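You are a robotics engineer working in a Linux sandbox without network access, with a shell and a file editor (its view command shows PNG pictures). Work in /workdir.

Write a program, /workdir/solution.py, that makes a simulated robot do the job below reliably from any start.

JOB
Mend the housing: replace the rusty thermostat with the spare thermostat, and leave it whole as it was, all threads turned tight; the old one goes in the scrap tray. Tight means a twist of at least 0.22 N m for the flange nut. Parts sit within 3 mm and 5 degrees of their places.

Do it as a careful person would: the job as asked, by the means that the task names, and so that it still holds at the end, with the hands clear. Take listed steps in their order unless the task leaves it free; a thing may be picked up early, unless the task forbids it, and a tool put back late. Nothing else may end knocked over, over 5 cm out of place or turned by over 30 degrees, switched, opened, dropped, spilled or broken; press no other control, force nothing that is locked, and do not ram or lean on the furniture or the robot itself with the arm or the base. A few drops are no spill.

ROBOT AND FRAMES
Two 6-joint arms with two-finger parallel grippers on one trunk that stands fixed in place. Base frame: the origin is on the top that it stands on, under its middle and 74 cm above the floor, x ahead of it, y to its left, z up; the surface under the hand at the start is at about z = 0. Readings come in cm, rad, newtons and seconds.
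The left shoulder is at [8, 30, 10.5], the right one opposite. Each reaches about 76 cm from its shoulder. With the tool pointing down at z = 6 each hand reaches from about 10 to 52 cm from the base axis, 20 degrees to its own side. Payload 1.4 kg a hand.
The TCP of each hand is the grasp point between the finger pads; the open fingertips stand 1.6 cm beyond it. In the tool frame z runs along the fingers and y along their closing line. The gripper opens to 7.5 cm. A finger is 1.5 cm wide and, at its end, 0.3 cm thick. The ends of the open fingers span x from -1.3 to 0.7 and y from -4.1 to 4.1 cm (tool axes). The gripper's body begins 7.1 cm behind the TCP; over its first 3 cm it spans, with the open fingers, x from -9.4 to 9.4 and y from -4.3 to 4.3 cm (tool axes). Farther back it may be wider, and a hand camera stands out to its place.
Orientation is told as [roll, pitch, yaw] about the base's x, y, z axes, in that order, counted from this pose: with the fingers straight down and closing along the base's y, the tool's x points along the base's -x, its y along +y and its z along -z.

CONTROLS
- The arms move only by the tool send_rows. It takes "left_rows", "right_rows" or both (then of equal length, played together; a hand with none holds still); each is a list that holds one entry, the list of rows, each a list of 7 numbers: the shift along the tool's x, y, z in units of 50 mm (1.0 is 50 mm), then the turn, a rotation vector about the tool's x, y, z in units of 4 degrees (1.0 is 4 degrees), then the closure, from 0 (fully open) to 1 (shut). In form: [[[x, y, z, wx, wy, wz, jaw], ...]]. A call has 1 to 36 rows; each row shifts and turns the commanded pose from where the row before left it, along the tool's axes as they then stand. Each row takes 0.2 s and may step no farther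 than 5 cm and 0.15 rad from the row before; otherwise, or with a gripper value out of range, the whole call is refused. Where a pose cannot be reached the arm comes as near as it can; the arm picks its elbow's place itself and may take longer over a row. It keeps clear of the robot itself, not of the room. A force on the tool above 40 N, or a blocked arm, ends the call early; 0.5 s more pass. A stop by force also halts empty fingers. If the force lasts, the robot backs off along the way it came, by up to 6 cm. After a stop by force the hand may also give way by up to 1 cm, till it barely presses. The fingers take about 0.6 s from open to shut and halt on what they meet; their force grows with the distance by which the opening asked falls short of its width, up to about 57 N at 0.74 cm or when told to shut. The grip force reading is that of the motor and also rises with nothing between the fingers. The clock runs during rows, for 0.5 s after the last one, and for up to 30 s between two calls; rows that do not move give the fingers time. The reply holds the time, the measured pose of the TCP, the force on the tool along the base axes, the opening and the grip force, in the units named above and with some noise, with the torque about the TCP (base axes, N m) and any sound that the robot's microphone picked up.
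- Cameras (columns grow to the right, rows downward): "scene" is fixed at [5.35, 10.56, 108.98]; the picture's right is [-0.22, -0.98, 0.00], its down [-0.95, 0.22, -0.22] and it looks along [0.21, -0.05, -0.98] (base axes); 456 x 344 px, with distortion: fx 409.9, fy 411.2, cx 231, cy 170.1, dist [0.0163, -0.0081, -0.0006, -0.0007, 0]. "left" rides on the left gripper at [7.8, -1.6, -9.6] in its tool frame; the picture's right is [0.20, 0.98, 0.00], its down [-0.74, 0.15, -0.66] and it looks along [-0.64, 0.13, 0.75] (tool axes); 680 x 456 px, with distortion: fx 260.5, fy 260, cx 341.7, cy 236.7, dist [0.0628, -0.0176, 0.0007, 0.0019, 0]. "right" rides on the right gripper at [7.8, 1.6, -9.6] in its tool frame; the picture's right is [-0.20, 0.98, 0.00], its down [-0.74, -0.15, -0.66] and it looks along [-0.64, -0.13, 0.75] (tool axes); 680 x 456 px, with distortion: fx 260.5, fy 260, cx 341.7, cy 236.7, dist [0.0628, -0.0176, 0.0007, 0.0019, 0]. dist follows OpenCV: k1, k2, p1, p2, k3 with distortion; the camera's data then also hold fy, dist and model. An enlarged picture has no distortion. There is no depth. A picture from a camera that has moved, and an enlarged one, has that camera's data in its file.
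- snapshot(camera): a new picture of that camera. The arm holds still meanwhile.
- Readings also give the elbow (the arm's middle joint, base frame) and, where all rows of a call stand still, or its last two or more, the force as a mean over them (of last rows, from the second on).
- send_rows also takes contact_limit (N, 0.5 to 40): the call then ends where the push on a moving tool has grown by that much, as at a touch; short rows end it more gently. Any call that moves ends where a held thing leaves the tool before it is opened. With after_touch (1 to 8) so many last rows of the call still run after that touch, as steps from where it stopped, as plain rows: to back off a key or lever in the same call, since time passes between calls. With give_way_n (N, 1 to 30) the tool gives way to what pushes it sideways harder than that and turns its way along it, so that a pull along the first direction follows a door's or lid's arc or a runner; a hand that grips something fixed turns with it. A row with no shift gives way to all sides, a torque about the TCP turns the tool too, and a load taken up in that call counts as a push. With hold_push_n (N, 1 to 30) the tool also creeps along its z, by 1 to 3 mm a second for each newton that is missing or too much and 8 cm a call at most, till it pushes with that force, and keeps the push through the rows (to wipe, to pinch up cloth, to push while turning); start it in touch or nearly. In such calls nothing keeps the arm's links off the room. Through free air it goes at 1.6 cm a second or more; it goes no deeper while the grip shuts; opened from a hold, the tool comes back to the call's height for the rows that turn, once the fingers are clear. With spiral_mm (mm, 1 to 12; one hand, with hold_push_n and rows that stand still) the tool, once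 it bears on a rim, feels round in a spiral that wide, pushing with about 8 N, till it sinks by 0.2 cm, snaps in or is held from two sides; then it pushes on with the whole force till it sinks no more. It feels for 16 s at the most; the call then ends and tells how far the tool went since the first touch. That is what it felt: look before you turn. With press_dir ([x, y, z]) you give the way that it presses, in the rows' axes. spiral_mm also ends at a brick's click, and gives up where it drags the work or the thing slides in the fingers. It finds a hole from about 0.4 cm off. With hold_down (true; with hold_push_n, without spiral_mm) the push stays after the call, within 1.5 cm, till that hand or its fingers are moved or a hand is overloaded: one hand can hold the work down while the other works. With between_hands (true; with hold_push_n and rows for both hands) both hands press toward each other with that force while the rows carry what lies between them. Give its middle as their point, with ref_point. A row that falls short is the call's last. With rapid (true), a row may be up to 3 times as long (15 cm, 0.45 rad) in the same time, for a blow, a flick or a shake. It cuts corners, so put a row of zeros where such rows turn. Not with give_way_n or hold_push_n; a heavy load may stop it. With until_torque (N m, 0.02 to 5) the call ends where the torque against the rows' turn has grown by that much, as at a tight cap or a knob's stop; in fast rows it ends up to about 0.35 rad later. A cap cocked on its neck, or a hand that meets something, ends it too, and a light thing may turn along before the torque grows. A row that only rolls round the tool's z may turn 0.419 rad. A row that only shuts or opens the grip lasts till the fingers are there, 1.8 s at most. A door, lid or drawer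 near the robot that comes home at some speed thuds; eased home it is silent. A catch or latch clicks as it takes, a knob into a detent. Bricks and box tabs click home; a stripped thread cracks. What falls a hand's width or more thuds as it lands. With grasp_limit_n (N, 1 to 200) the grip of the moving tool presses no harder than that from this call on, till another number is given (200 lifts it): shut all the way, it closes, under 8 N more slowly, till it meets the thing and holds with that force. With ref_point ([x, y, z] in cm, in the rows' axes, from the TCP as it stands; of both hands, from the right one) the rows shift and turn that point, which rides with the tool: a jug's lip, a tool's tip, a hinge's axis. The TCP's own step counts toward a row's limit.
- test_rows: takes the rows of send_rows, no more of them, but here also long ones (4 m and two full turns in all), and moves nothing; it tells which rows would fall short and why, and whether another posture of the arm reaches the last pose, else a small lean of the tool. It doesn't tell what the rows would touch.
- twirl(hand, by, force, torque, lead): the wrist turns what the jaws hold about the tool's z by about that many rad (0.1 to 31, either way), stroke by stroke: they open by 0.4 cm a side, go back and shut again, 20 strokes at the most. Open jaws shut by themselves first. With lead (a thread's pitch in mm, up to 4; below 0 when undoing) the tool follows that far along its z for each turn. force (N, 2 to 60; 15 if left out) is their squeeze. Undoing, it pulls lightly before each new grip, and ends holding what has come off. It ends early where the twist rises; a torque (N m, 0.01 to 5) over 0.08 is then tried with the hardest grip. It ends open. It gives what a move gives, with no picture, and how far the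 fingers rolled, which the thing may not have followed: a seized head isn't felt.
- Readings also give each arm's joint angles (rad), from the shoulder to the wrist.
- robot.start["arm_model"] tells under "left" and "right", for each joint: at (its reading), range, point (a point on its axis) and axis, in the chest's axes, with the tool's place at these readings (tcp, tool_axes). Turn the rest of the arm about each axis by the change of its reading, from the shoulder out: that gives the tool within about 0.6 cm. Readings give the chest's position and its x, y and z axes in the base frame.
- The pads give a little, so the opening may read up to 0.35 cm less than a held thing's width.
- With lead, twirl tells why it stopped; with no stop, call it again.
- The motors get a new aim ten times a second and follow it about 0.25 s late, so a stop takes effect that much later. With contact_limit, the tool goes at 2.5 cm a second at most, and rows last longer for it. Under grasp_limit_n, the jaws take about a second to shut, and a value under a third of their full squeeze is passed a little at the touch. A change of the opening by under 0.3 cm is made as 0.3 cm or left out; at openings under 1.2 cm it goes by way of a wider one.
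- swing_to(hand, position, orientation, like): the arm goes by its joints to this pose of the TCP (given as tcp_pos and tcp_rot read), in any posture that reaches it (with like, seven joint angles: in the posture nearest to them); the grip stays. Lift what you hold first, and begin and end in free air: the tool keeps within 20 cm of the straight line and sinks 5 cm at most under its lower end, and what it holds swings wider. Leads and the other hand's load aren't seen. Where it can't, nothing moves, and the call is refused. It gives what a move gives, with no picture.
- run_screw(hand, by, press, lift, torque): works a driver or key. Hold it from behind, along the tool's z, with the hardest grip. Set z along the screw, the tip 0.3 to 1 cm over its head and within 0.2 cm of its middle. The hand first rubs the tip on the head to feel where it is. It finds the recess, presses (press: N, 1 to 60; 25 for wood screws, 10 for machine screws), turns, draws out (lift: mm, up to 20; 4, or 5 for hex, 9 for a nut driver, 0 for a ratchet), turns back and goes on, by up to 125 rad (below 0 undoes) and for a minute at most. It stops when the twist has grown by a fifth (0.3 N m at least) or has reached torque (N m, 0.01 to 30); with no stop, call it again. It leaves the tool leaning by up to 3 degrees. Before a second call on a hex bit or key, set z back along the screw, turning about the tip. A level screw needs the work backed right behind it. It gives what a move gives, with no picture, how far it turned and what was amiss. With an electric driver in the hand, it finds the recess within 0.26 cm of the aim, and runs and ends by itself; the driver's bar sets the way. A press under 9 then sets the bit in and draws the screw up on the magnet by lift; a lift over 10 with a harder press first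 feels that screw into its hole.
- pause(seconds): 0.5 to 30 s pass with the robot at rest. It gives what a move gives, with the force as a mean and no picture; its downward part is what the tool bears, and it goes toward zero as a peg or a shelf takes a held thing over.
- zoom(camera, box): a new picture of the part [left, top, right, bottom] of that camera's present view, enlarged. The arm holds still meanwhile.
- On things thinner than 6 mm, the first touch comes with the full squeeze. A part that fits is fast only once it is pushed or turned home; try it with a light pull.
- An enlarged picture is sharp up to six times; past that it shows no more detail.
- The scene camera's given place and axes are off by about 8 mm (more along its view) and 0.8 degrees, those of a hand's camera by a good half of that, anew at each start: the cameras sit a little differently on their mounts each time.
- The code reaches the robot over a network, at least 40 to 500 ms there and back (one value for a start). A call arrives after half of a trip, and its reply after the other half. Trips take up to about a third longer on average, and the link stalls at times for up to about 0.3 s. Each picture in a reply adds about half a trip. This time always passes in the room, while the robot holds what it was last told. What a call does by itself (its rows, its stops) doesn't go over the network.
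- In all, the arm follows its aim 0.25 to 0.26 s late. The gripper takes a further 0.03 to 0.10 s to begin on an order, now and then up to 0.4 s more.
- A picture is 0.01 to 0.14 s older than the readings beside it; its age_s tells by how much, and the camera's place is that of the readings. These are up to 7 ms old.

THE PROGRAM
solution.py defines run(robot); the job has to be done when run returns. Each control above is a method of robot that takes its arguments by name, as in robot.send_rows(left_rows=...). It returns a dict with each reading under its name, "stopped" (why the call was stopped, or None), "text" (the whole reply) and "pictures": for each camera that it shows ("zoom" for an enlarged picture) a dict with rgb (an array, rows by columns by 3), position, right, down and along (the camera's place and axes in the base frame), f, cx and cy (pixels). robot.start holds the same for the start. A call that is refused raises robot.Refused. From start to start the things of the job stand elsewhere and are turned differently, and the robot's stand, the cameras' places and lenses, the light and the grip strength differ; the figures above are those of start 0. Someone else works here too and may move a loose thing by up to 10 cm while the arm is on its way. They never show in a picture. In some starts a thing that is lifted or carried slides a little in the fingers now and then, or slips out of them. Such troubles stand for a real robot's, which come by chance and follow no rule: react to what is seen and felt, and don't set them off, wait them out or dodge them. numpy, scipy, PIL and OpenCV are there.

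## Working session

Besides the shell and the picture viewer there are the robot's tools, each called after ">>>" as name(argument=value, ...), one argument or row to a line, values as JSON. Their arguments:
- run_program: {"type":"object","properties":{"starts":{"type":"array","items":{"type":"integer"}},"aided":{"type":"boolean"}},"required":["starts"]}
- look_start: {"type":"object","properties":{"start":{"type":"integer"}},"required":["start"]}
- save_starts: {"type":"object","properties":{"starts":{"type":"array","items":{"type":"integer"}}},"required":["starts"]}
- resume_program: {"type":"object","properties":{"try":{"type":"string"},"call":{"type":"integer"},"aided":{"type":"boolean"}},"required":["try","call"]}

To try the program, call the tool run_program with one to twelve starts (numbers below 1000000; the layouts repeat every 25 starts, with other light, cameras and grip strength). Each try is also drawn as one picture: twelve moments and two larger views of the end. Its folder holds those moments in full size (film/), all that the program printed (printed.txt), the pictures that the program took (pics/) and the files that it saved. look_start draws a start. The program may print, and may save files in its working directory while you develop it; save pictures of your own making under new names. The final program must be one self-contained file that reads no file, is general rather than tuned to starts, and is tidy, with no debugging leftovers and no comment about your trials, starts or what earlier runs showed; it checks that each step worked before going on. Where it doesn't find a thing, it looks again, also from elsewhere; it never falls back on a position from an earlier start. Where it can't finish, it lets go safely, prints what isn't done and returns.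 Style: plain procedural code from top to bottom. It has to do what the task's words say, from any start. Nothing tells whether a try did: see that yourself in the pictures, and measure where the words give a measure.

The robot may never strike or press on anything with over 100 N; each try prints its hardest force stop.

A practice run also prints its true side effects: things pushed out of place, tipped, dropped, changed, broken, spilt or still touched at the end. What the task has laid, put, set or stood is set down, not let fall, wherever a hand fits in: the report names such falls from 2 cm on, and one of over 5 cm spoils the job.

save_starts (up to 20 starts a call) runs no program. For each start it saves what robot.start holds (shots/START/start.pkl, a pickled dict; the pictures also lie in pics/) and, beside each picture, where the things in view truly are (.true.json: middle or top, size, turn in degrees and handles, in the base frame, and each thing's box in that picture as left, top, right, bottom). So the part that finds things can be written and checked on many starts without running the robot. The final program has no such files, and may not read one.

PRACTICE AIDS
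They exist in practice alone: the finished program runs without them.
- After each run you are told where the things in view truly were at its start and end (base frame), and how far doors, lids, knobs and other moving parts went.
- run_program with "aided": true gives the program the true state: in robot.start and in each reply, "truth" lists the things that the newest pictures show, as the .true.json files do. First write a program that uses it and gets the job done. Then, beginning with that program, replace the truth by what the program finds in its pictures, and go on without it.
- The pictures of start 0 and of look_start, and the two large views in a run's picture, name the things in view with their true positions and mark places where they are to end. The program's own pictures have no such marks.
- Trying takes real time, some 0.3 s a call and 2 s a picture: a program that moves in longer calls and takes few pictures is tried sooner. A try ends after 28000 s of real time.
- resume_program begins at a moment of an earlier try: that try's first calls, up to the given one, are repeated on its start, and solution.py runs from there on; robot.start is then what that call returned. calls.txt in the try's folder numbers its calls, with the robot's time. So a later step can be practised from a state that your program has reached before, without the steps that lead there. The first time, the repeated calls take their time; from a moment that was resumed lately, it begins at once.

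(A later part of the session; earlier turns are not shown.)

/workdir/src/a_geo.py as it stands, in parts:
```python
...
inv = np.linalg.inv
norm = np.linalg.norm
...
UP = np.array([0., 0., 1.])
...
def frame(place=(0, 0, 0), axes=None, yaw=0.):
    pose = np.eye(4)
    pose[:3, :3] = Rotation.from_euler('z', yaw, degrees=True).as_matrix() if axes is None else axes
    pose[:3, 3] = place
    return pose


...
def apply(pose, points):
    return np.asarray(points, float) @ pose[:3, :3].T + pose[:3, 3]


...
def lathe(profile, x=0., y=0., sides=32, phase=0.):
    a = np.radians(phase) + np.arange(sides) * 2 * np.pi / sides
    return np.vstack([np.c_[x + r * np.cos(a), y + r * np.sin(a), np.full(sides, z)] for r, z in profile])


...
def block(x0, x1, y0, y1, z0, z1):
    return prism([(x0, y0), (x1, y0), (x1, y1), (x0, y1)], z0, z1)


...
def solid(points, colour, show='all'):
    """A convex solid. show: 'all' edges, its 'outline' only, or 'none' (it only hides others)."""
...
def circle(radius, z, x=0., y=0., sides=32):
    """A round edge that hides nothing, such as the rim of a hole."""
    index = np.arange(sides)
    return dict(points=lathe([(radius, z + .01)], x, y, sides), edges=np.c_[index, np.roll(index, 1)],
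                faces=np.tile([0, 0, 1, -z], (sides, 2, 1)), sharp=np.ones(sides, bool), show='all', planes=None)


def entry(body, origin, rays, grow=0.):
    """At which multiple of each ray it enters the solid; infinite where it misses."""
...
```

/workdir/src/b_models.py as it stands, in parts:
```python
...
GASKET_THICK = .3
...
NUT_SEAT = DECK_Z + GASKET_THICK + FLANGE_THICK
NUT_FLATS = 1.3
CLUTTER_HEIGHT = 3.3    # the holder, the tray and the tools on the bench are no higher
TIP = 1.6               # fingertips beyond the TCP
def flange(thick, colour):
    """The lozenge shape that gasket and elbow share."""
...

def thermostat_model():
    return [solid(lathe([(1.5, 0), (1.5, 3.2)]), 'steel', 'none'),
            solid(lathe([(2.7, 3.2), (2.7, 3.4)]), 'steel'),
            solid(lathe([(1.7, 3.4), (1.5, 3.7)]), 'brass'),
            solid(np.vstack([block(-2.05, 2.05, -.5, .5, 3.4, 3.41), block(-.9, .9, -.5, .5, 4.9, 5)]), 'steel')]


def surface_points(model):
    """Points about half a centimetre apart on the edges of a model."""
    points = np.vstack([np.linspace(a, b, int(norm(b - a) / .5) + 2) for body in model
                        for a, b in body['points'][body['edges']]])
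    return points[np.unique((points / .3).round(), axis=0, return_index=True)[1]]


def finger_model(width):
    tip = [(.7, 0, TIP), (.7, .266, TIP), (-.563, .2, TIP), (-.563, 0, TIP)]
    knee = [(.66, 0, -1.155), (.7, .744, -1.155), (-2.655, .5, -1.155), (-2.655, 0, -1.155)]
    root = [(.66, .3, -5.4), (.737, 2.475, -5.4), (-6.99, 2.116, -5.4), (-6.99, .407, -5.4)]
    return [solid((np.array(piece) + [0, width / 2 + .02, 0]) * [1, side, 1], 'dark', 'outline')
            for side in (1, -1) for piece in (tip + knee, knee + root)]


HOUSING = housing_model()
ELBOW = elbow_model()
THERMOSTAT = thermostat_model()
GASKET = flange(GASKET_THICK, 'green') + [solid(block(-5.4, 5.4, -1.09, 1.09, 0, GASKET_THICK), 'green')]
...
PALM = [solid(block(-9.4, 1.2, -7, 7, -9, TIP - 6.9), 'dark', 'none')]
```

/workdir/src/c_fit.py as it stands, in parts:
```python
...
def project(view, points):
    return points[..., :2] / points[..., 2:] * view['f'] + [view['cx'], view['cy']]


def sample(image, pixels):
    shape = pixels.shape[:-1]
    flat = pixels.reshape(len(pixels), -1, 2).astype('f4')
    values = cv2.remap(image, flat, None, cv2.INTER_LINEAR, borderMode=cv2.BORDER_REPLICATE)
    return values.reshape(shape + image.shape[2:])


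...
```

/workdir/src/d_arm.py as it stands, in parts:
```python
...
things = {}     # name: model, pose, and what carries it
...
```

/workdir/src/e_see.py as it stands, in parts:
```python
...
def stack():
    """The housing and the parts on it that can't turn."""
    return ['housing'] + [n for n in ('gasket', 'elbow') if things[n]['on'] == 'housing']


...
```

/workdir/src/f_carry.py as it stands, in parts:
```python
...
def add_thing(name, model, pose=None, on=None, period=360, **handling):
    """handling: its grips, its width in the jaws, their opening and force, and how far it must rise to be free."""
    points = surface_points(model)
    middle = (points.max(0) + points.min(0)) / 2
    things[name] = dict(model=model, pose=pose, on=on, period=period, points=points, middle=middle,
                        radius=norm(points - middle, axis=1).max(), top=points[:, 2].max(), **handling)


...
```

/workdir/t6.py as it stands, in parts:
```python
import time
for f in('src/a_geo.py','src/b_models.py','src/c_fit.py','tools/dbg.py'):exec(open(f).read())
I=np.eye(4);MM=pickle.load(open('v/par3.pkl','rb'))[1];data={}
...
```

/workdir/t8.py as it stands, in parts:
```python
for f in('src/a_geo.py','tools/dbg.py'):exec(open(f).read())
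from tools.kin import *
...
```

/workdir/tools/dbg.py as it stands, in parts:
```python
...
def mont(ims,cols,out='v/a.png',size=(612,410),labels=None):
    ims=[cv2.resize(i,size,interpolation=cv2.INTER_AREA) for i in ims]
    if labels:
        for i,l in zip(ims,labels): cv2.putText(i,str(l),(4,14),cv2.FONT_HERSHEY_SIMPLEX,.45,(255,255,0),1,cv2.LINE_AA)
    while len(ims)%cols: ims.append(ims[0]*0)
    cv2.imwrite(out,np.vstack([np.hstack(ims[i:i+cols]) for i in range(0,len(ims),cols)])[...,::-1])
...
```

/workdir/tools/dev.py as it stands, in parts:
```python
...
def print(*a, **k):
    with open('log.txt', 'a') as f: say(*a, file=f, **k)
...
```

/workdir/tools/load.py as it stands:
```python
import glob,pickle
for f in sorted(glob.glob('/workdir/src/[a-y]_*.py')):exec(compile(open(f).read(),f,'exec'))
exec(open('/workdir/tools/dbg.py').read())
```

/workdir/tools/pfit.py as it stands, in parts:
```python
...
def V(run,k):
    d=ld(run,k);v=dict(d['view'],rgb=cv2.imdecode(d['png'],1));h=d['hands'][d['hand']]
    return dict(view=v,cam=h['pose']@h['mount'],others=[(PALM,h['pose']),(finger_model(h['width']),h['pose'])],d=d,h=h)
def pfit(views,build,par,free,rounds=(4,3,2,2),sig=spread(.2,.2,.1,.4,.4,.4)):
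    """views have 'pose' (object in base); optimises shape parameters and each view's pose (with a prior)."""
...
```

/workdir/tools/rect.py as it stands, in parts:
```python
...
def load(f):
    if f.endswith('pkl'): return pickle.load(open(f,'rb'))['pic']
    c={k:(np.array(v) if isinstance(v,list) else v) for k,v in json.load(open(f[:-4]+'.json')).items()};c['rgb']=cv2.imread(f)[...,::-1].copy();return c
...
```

View /workdir/start0/pics/000_scene.png

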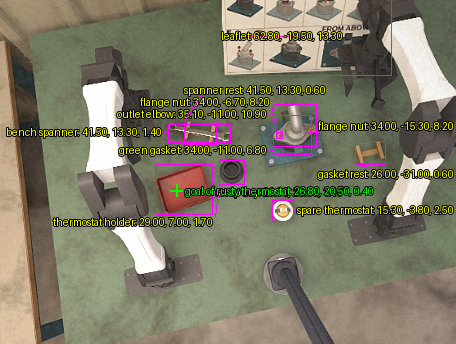

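```bash
cd /workdir && cat tools/dbg.py tools/pfit.py t15.py; ls runs; cat shots/0/pics/*scene*.true.json | python3 -c "
import json,sys
d=json.load(sys.stdin)
for t in d['things']:print(t)"; ls runs/021_start2; cat > t16.py <<'E'
exec(open('tools/load.py').read())
ims=[]
for k in range(7,15):
    d=pickle.load(open('runs/021_start2/p%03d.pkl'%k,'rb'));ims.append(cv2.imdecode(d['png'],1))
mont(ims,3,size=(510,342))
E
python3 t16.py
```

```text
import pickle,sys,glob,json
sys.path.insert(0,'/workdir')
def draw(view,parts,others=(),s=1,gap=5,im=None,col=(255,0,0)):
    if im is None: im=cv2.resize((255*(view['rgb']/255.)**.75).astype('u1'),None,fx=s,fy=s,interpolation=cv2.INTER_CUBIC)
    P,_=outline(view,parts,others,gap)
    for u,v in (project(view,P)+.5)*s-.5: cv2.circle(im,(int(u*16),int(v*16)),10,col,-1,cv2.LINE_AA,4)
    return im
def mont(ims,cols,out='v/a.png',size=(612,410),labels=None):
    ims=[cv2.resize(i,size,interpolation=cv2.INTER_AREA) for i in ims]
    if labels:
        for i,l in zip(ims,labels): cv2.putText(i,str(l),(4,14),cv2.FONT_HERSHEY_SIMPLEX,.45,(255,255,0),1,cv2.LINE_AA)
    while len(ims)%cols: ims.append(ims[0]*0)
    cv2.imwrite(out,np.vstack([np.hstack(ims[i:i+cols]) for i in range(0,len(ims),cols)])[...,::-1])
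def ld(run,k): return pickle.load(open('/workdir/runs/%s/p%03d.pkl'%(run,k),'rb'))
def tcp(r,h): return frame(r[h+'_tcp_pos'],Rotation.from_euler('xyz',r[h+'_tcp_rot']).as_matrix()@TOOL_DOWN)
np.set_printoptions(precision=2,suppress=True,linewidth=170)
from scipy.optimize import least_squares
def V(run,k):
    d=ld(run,k);v=dict(d['view'],rgb=cv2.imdecode(d['png'],1));h=d['hands'][d['hand']]
    return dict(view=v,cam=h['pose']@h['mount'],others=[(PALM,h['pose']),(finger_model(h['width']),h['pose'])],d=d,h=h)
def pfit(views,build,par,free,rounds=(4,3,2,2),sig=spread(.2,.2,.1,.4,.4,.4)):
    """views have 'pose' (object in base); optimises shape parameters and each view's pose (with a prior)."""
    for v in views:v.setdefault('x',np.zeros(6))
    for reach in rounds:
        base=build(par);alts=[build({**par,k:par[k]+.02}) for k in free];rows=[];rhs=[];ms=[]
        for i,v in enumerate(views):
            view=edge_maps(v['view']);seen=inv(v['cam'])@v['pose']@twist(v['x']);oth=[(m,inv(v['cam'])@p) for m,p in v['others']]
            P,D=outline(view,[(base,seen)],oth,4);n=edge_normals(view,P,D);px,sl=pixel_slopes(view,seen,apply(inv(seen),P),n);off,w=edge_offsets(view,px,n,reach)
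            J=np.zeros((len(P),len(free)+6*len(views)));J[:,len(free)+6*i:][:,:6]=sl
            for j,m in enumerate(alts):
                Q,E=outline(view,[(m,seen)],oth,1.5);q=project(view,Q);nq=edge_normals(view,Q,E)
                dd=norm(px[:,None]-q[None],axis=2)+20*(1-np.abs(n@nq.T));k=dd.argmin(1)
                J[:,j]=((q[k]-px)*nq[k]).sum(1)*np.sign((nq[k]*n).sum(1))/.02*(dd.min(1)<2.5)
            ww=np.sqrt(w/(1+(3*off/reach)**2)*.3);rows.append(J*ww[:,None]);rhs.append(off*ww);ms.append(np.mean((w>0)*(.5+.5*w)*np.exp(-(off/1.3)**2)))
        pr=np.r_[np.full(len(free),3.),np.tile(1/sig,len(views))]
        s=np.linalg.lstsq(np.vstack(rows+[np.diag(pr)]),np.concatenate(rhs+[-pr*np.r_[np.zeros(len(free)),np.concatenate([v['x'] for v in views])]]),rcond=None)[0]
        for j,k in enumerate(free):par[k]+=s[j]
        for i,v in enumerate(views):v['x']=v['x']+s[len(free)+6*i:][:6]
    print(np.round(ms,2),{k:round(float(x),3) for k,x in par.items()})
def pshow(views,model,cols=3,size=(510,342)):
    mont([draw(v['view'],[(model,inv(v['cam'])@v['pose']@twist(v.get('x',np.zeros(6))))],[(m,inv(v['cam'])@p) for m,p in v['others']],gap=6) for v in views],cols,size=size)
exec(open('tools/load.py').read());exec(open('tools/pfit.py').read())
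RUNS=['021_start%d'%s for s in(2,7,10,13,15,18)]+['020_start%d'%s for s in(6,9,23)]
g=np.stack(np.meshgrid(np.arange(10,42,.1),np.arange(-45,45,.1),indexing='ij'),-1);G=np.dstack([g,0*g[...,0]+1])
ims=[]
def hist(C):
    Hh=np.histogram2d(C[:,1],C[:,0],[np.arange(-1.6,.8,.01),np.arange(-.8,1.8,.01)])[0][::-1];im=np.clip(np.log1p(Hh)*32,0,255).astype('u1');im=np.dstack([im]*3)
    for u in np.arange(-.5,1.8,.5):im[:,int((u+.8)*100+.5),1]|=70
    for v in np.arange(-1.5,.8,.5):im[239-int((v+1.6)*100+.5),:,1]|=70
    return im
for run in RUNS:
    C=[];refs=[]
    for k in range(7,15):
        v=V(run,k);P=apply(inv(v['cam']),G);px=project(v['view'],P);ok=(P[...,2]>3)&(px>2).all(-1)&(px<[677,300]).all(-1)
        im=cv2.GaussianBlur(v['view']['rgb'].astype('f4'),(0,0),.8)+4;c=sample(im,px)[ok];c=c[c.max(1)>50]
        if len(c)<1000:continue
        ch=np.log(c[:,[0,2]]/c[:,1:2]);refs.append(np.median(ch,0));C.append(ch-refs[-1])
    print(run,np.round(refs,2).tolist());ims.append(hist(np.vstack(C)))
C=[]
for run,k in(('015_start0',61),('015_start22',61),('015_start0',63)):
    c=(cv2.GaussianBlur(cv2.imdecode(ld(run,k)['png'],1).astype('f4'),(0,0),.8)+4);ch=np.log(c[...,[0,2]]/c[...,1:2]);ims.append(hist((ch-np.median(ch[380:,280:400].reshape(-1,2),0)).reshape(-1,2)))
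mont(ims,4,size=(390,360))
002_start1
004_start0
005_start2
005_start22
006_start0
007_start0
008_start0
009_start0
009_start1
009_start11
009_start12
009_start21
009_start3
009_start5
009_start8
010_start0
011_start0
012_start0
013_start0
013_start1
013_start3
014_start0
015_start0
015_start19
015_start22
015_start24
016_start0
017_start0
017_start24
018_start0
019_start2
019_start24
020_start10
020_start13
020_start14
020_start15
020_start18
020_start19
020_start2
020_start23
020_start4
020_start6
020_start7
020_start9
021_start10
021_start13
021_start15
021_start18
021_start2
021_start7
{'name': 'spare thermostat', 'centre': [15.3, -3.8, 2.5], 'size': [5.4, 5.4, 5.0], 'yaw': 83.0, 'tilt': 0, 'foot_top_z': [0.0, 5.0], 'box': [272, 200, 293, 221]}
{'name': 'green gasket', 'centre': [34.0, -11.0, 6.8], 'size': [11.1, 10.8, 0.3], 'yaw': -90.0, 'tilt': 0, 'foot_top_z': [6.6, 6.9], 'box': [273, 115, 311, 154]}
{'name': 'outlet elbow', 'centre': [35.1, -11.0, 10.9], 'size': [11.1, 8.9, 8.0], 'yaw': -90.0, 'tilt': 0, 'foot_top_z': [6.9, 14.9], 'box': [273, 104, 316, 146]}
{'name': 'flange nut', 'centre': [34.0, -6.7, 8.2], 'size': [1.7, 1.7, 0.8], 'yaw': -90.0, 'tilt': 0, 'foot_top_z': [7.8, 8.6], 'box': [276, 132, 282, 138]}
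{'name': 'flange nut', 'centre': [34.0, -15.3, 8.2], 'size': [1.7, 1.7, 0.8], 'yaw': -90.0, 'tilt': 0, 'foot_top_z': [7.8, 8.6], 'box': [307, 125, 315, 132]}
{'name': 'scrap', 'top': [26.8, 20.5, 0.4], 'size': [12.4, 9.4], 'yaw': -83.0}
{'name': 'gasket rest', 'centre': [26.0, -31.0, 0.6], 'size': [6.8, 5.0, 1.2], 'yaw': -90.0, 'tilt': 0, 'foot_top_z': [0.0, 1.2], 'box': [355, 141, 385, 164]}
{'name': 'scrap tray', 'centre': [26.8, 20.5, 1.1], 'size': [13.0, 10.0, 2.2], 'yaw': -83.0, 'tilt': 0, 'foot_top_z': [0.0, 2.2], 'box': [155, 164, 212, 214]}
{'name': 'bench spanner', 'centre': [41.5, 13.3, 1.4], 'size': [17.4, 3.0, 0.9], 'yaw': -112.0, 'tilt': 2, 'foot_top_z': [0.9, 1.9], 'handles': [[41.4, 13.2, 1.4]], 'box': [168, 124, 230, 142]}
{'name': 'spanner rest', 'centre': [41.5, 13.3, 0.6], 'size': [8.0, 5.0, 1.2], 'yaw': -112.0, 'tilt': 0, 'foot_top_z': [0.0, 1.2], 'box': [184, 121, 216, 144]}
{'name': 'leaflet', 'centre': [62.8, -19.5, 13.3], 'size': [42.0, 19.3, 26.5], 'yaw': -100.0, 'tilt': 0, 'foot_top_z': [0.0, 26.5], 'box': [221, -7, 391, 75]}
{'name': 'thermostat holder', 'centre': [29.0, 7.0, 1.7], 'size': [6.8, 6.8, 3.3], 'yaw': -90.0, 'tilt': 0, 'foot_top_z': [0.0, 3.3], 'box': [219, 160, 244, 184]}
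calls.txt
f001.jpg
f001b.jpg
f001c.jpg
f002.jpg
f002b.jpg
f002c.jpg
film
film.png
log.txt
p001.pkl
p002.pkl
p003.pkl
p004.pkl
p005.pkl
p006.pkl
p007.pkl
p008.pkl
p009.pkl
p010.pkl
p011.pkl
p012.pkl
p013.pkl
p014.pkl
pics
printed.txt
solution.py
truth.pkl
```

View /workdir/v/a.png

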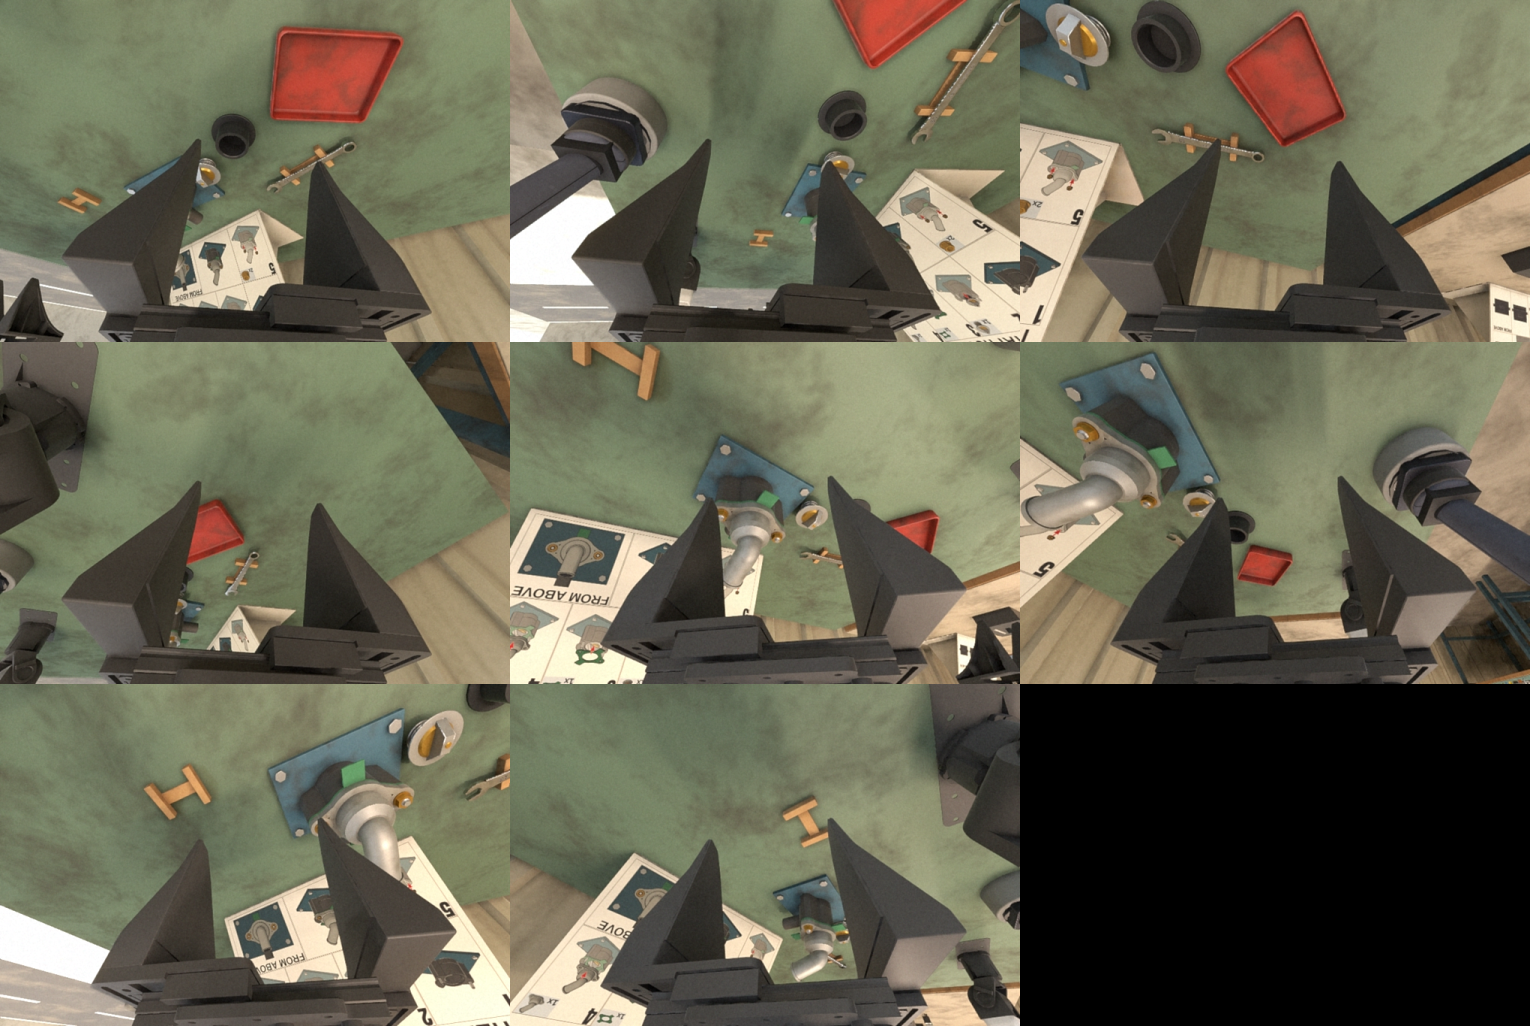

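```bash
cd /workdir && python3 - <<'E'
import re
s=open('src/b_models.py').read()
a=s.index('def thermostat_model():');b=s.index('def surface_points')
s=s[:a]+'''def thermostat_model(metal, boss):
    """It stands on its foot; the bridge that it is held by runs along x."""
    return [solid(lathe([(1.73, 3), (1.5, 3.29)]), boss, 'none'), circle(1.76, 3), circle(1.51, 3.29),
            solid(np.vstack([block(-2.07, 2.07, -.5, .5, 3.03, 3.04), block(-.91, .91, -.5, .5, 4.86, 4.87)]), metal),
            solid(lathe([(.31, 4.87), (.31, 4.97)], sides=16), boss, 'outline'),
            solid(lathe([(2.7, 2.85), (2.7, 3)]), metal, 'outline'),
            solid(lathe([(1.3, 0), (1.3, 3)]), metal, 'none'),
            solid(lathe([(1.58, .61), (1.58, .76)]), metal, 'outline')]


'''+s[b:]
a=s.index('THERMOSTAT = ');b=s.index('NUT = [')
s=s[:a]+'''GASKET = flange(GASKET_THICK, 'green') + [solid(block(-5.4, 5.4, -1.085, 1.085, 0, GASKET_THICK), 'green'),
                                          circle(2.4, GASKET_THICK)]
REST = [solid(block(-2.5, 2.5, y, y + 1, 0, REST_TOP), 'wood') for y in (-3.4, 2.4)]
REST += [solid(block(-.8, .8, -2.4, 2.4, 0, .3), 'wood')]
TRAY = [solid(np.vstack([lathe([(.52, 0), (.6, 2.15)], x, y, 12) for x in (-5.89, 5.89) for y in (-4.4, 4.4)]),
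              'red', 'outline')]
'''+s[b:]
s=s.replace("NUT_FLATS = 1.3\n","THERMOSTAT_SEAT = 3.47\nREST_TOP = 1.2\nTRAY_FLOOR = .4\n")
open('src/b_models.py','w').write(s)
s=open('src/a_geo.py').read()
s=s.replace("sharp=np.ones(sides, bool), show='all', planes=None)","sharp=np.ones(sides, bool),\n                show='all', planes=None, colour=None)")
open('src/a_geo.py','w').write(s)
E
cat > src/e_spot.py <<'E'


# ---------------------------------------------------------------- searching the bench by colour

CELL = .25
BENCH = np.stack(np.meshgrid(np.arange(6, 48, CELL), np.arange(-56, 56, CELL), [0.], indexing='ij'), -1)[:, :, 0]
# Ranges of log(red / green) and log(blue / green), counted from the colour of the bench.
COLOURS = dict(bench=(-.13, .13, -.16, .1), blue=(-.6, 0, .17, .8), green=(-.8, -.22, -.45, .05),
               wood=(.22, .6, -.45, -.08), brass=(.15, .7, -1.6, -.35), rust=(.35, .9, -.6, 0),
               red=(.55, 2, -.4, .4), steel=(0, .28, .08, .4))


def from_above(hand, view, height):
    """For each colour, where the picture shows it on a level plane at this height."""
    camera, cells = hand['pose'] @ hand['mount'], BENCH + height * UP
    points = apply(inv(camera), cells)
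    pixels = project(view, np.maximum(points, [-np.inf, -np.inf, .1]))
    seen = (points[..., 2] > 3) & (pixels > 1).all(2) & (pixels < np.array(view['rgb'].shape[1::-1]) - 2).all(2)
    rays = apply(inv(hand['pose']), cells[seen]) - hand['mount'][:3, 3]
    seen[seen] = np.min([entry(body, hand['mount'][:3, 3], rays, .1)
                         for body in PALM + finger_model(hand['width'])], 0) > 1
    rgb = sample(cv2.GaussianBlur(view['rgb'].astype('f4'), (0, 0), .8) + 4, pixels * seen[..., None])
    chroma = np.log(rgb[..., [0, 2]] / rgb[..., 1:2])
    greenish = seen & (chroma.sum(2) < np.percentile(chroma[seen].sum(1), 50) + .1) if seen.any() else seen
    if greenish.sum() > 2000:
        hand['bench colour'] = np.median(chroma[greenish], 0)
    u, v = np.moveaxis(chroma - hand['bench colour'], 2, 0)
    return {name: seen & (u > a) & (u < b) & (v > c) & (v < d) for name, (a, b, c, d) in COLOURS.items()}


def footprint(bodies, yaw, half):
    image = np.zeros((2 * half + 1, 2 * half + 1), 'u1')
    for body in bodies:
        corners = (apply(frame(yaw=yaw), body['points'])[:, 1::-1] / CELL + half).round().astype('i4')
        cv2.fillConvexPoly(image, cv2.convexHull(corners), 1)
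    return image


def guesses(hand, view, name, height):
    """Upright poses at this height at which the picture shows the colour and shape of a thing."""
    thing = things[name]
    colour = thing['model'][0]['colour']
    bodies = [body for body in thing['model'] if body['colour'] == colour and body['points'][:, 2].min()
              < thing['model'][0]['points'][:, 2].max()]
    maps = from_above(hand, view, height + thing['model'][0]['points'][:, 2].max())
    key, half, yaws = maps[colour].astype('f4'), int(thing['radius'] / CELL) + 6, range(0, 180, 10)
    scores = []
    for yaw in yaws:
        inside = footprint(bodies, yaw, half)
        around = cv2.dilate(inside, np.ones((9, 9))) - cv2.dilate(inside, np.ones((3, 3)))
        scores.append((cv2.filter2D(key - maps['bench'], -1, inside.astype('f4'))
                       - cv2.filter2D(key, -1, around.astype('f4')) * .5) / inside.sum())
    best, found = np.max(scores, 0), []
    while len(found) < 3 and best.max() > .15:
        i, j = np.unravel_index(best.argmax(), best.shape)
        found.append((float(best[i, j]), frame(BENCH[i, j] + height * UP, yaw=yaws[np.argmax([score[i, j] for score in scores])])))
        best[norm(BENCH - BENCH[i, j], axis=2) < thing['radius'] + 1] = 0
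    return found
E
cat > t16.py <<'E'
exec(open('tools/load.py').read());exec(open('tools/pfit.py').read())
import time
RUNS=['021_start%d'%s for s in(2,7,10,13,15,18)]+['020_start%d'%s for s in(6,9,23)]
add_thing('housing',HOUSING);add_thing('spare',thermostat_model('steel','brass'),period=180);add_thing('rest',REST,period=180);add_thing('tray',TRAY,period=180)
N={'housing':'green gasket','spare':'spare thermostat','rest':'gasket rest','tray':'scrap tray'}
ims=[]
pal=dict(bench=(60,110,60),blue=(0,0,255),green=(0,255,0),wood=(200,140,80),brass=(255,255,0),rust=(150,60,0),red=(255,0,0),steel=(170,170,170))
for run in RUNS:
    T={t['name']:t for t in pickle.load(open('runs/%s/truth.pkl'%run,'rb'))}
    out={n:[] for n in N}
    for k in range(7,15):
        v=V(run,k);h=v['h'];h['bench colour']=np.array([-.07,-.24])
        m=from_above(h,v['view'],0.5)
        if run in RUNS[:3:2]:
            im=np.zeros(BENCH.shape,'u1')
            for c in pal:im[m[c]]=pal[c]
            ims.append(im[::-1,::-1].copy())
        for n in N:
            g=guesses(h,v['view'],n,0)
            if N[n] not in T:continue
            c=np.array(T[N[n]]['centre'][:2]);out[n].append('%d:'%k+','.join('%.0f%s'%(100*s,'*' if norm(p[:2,3]-c)<4 else '') for s,p in g) if g else '')
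    print(run)
    for n in N:print('  ',n,' '.join(o for o in out[n] if o))
mont(ims,3,size=(448,168))
E
time python3 t16.py
```

```text
021_start2
   housing 7:15* 8:28* 9:15 11:36* 12:40* 13:35* 14:34*
   spare 7:24* 8:20* 9:31* 11:25* 12:26*,25,24 13:30*,22
   rest 7:75,44 8:47,44 9:32 10:34 11:68*,47,40 13:92*,19 14:80*
   tray 7:91* 8:27* 9:90* 10:58* 11:34* 12:76*
021_start7
   housing 7:25* 8:27* 9:19 11:37*,26 12:37*,16 13:31*,15 14:23*
   spare 7:30* 8:25* 11:23* 12:19*,19 13:22,18
   rest 7:69,36 8:41,31 9:34 10:42 13:88* 14:73*
   tray 7:91* 8:15* 9:91* 10:44* 11:64*,24 12:61*
021_start10
   housing 8:35* 10:30,21 11:41* 12:19* 13:32* 14:42*
   spare 11:26*,24 12:28*,27 13:32*,20,20 14:19
   rest 7:38,36,25 8:40 9:60,59,59 10:23,22 11:52,45,16 12:43 13:89*,49 14:73*
   tray 7:93*,28 8:98* 10:42* 11:99* 12:95*,24
021_start13
   housing 7:33* 8:52 9:21 11:32* 12:23,18* 13:33* 14:31*
   spare 7:22 11:33*,22,18 12:15 13:21*,20,18 14:24
   rest 7:72,30,25 8:25 9:61,61,59 10:28,18 11:23 13:84* 14:86*
   tray 7:90* 8:60* 9:81* 10:39* 11:70*,18 12:89*,22
021_start15
   housing 7:27* 8:27* 9:38* 11:31* 12:35* 13:35* 14:15
   spare 7:28*,27 8:30,29* 9:25 11:27*,19 12:24*,24 13:26,16
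   rest 7:68*,43 8:78*,19 9:34 10:40 11:81* 12:21* 13:83* 14:51*
   tray 7:67* 9:88* 10:96* 11:18
021_start18
   housing 7:26* 8:27* 9:41* 11:31* 12:38* 13:36*
   spare 7:38*,24 8:36*,27 9:25 11:19 12:24 13:29
   rest 7:57*,41,18 8:36 9:29 10:50,17 11:72* 12:32* 13:86* 14:33*
   tray 7:58* 9:90* 10:94*
020_start6
   housing 8:25 9:25* 11:35* 12:39* 13:33* 14:25
   spare 7:33* 8:24 11:32*,21,19 12:33,29,27* 13:21
   rest 7:38 8:41 9:33 11:85*,59,44 12:30,18 13:95*,53,16 14:75*
   tray 7:97* 8:25 9:95* 10:88* 11:36 12:41*
020_start9
   housing 7:26 8:27* 9:19 10:20 11:37* 12:21* 13:38* 14:41*
   spare 7:19* 8:21* 9:28 11:24*,18 12:30*,25 13:35*,18 14:16
   rest 7:73,46 8:55,17 9:63,63,58 10:23,20,17 11:56,54,44 12:48 13:91*,43 14:85*
   tray 7:91* 8:83* 9:89* 10:39* 11:62*,16 12:79*
020_start23
   housing 7:28* 8:30* 9:16 11:36* 12:36* 13:37* 14:27*
   spare 7:25* 8:21* 11:18 12:24,22*,17 13:20,16
   rest 7:76,28,17* 8:40 9:34 10:37 11:30 13:91*,24 14:67*
   tray 7:64* 9:77* 10:41* 11:90*,36,16 12:54*
real	0m51.293s
user	1m16.096s
sys	0m0.364s
```

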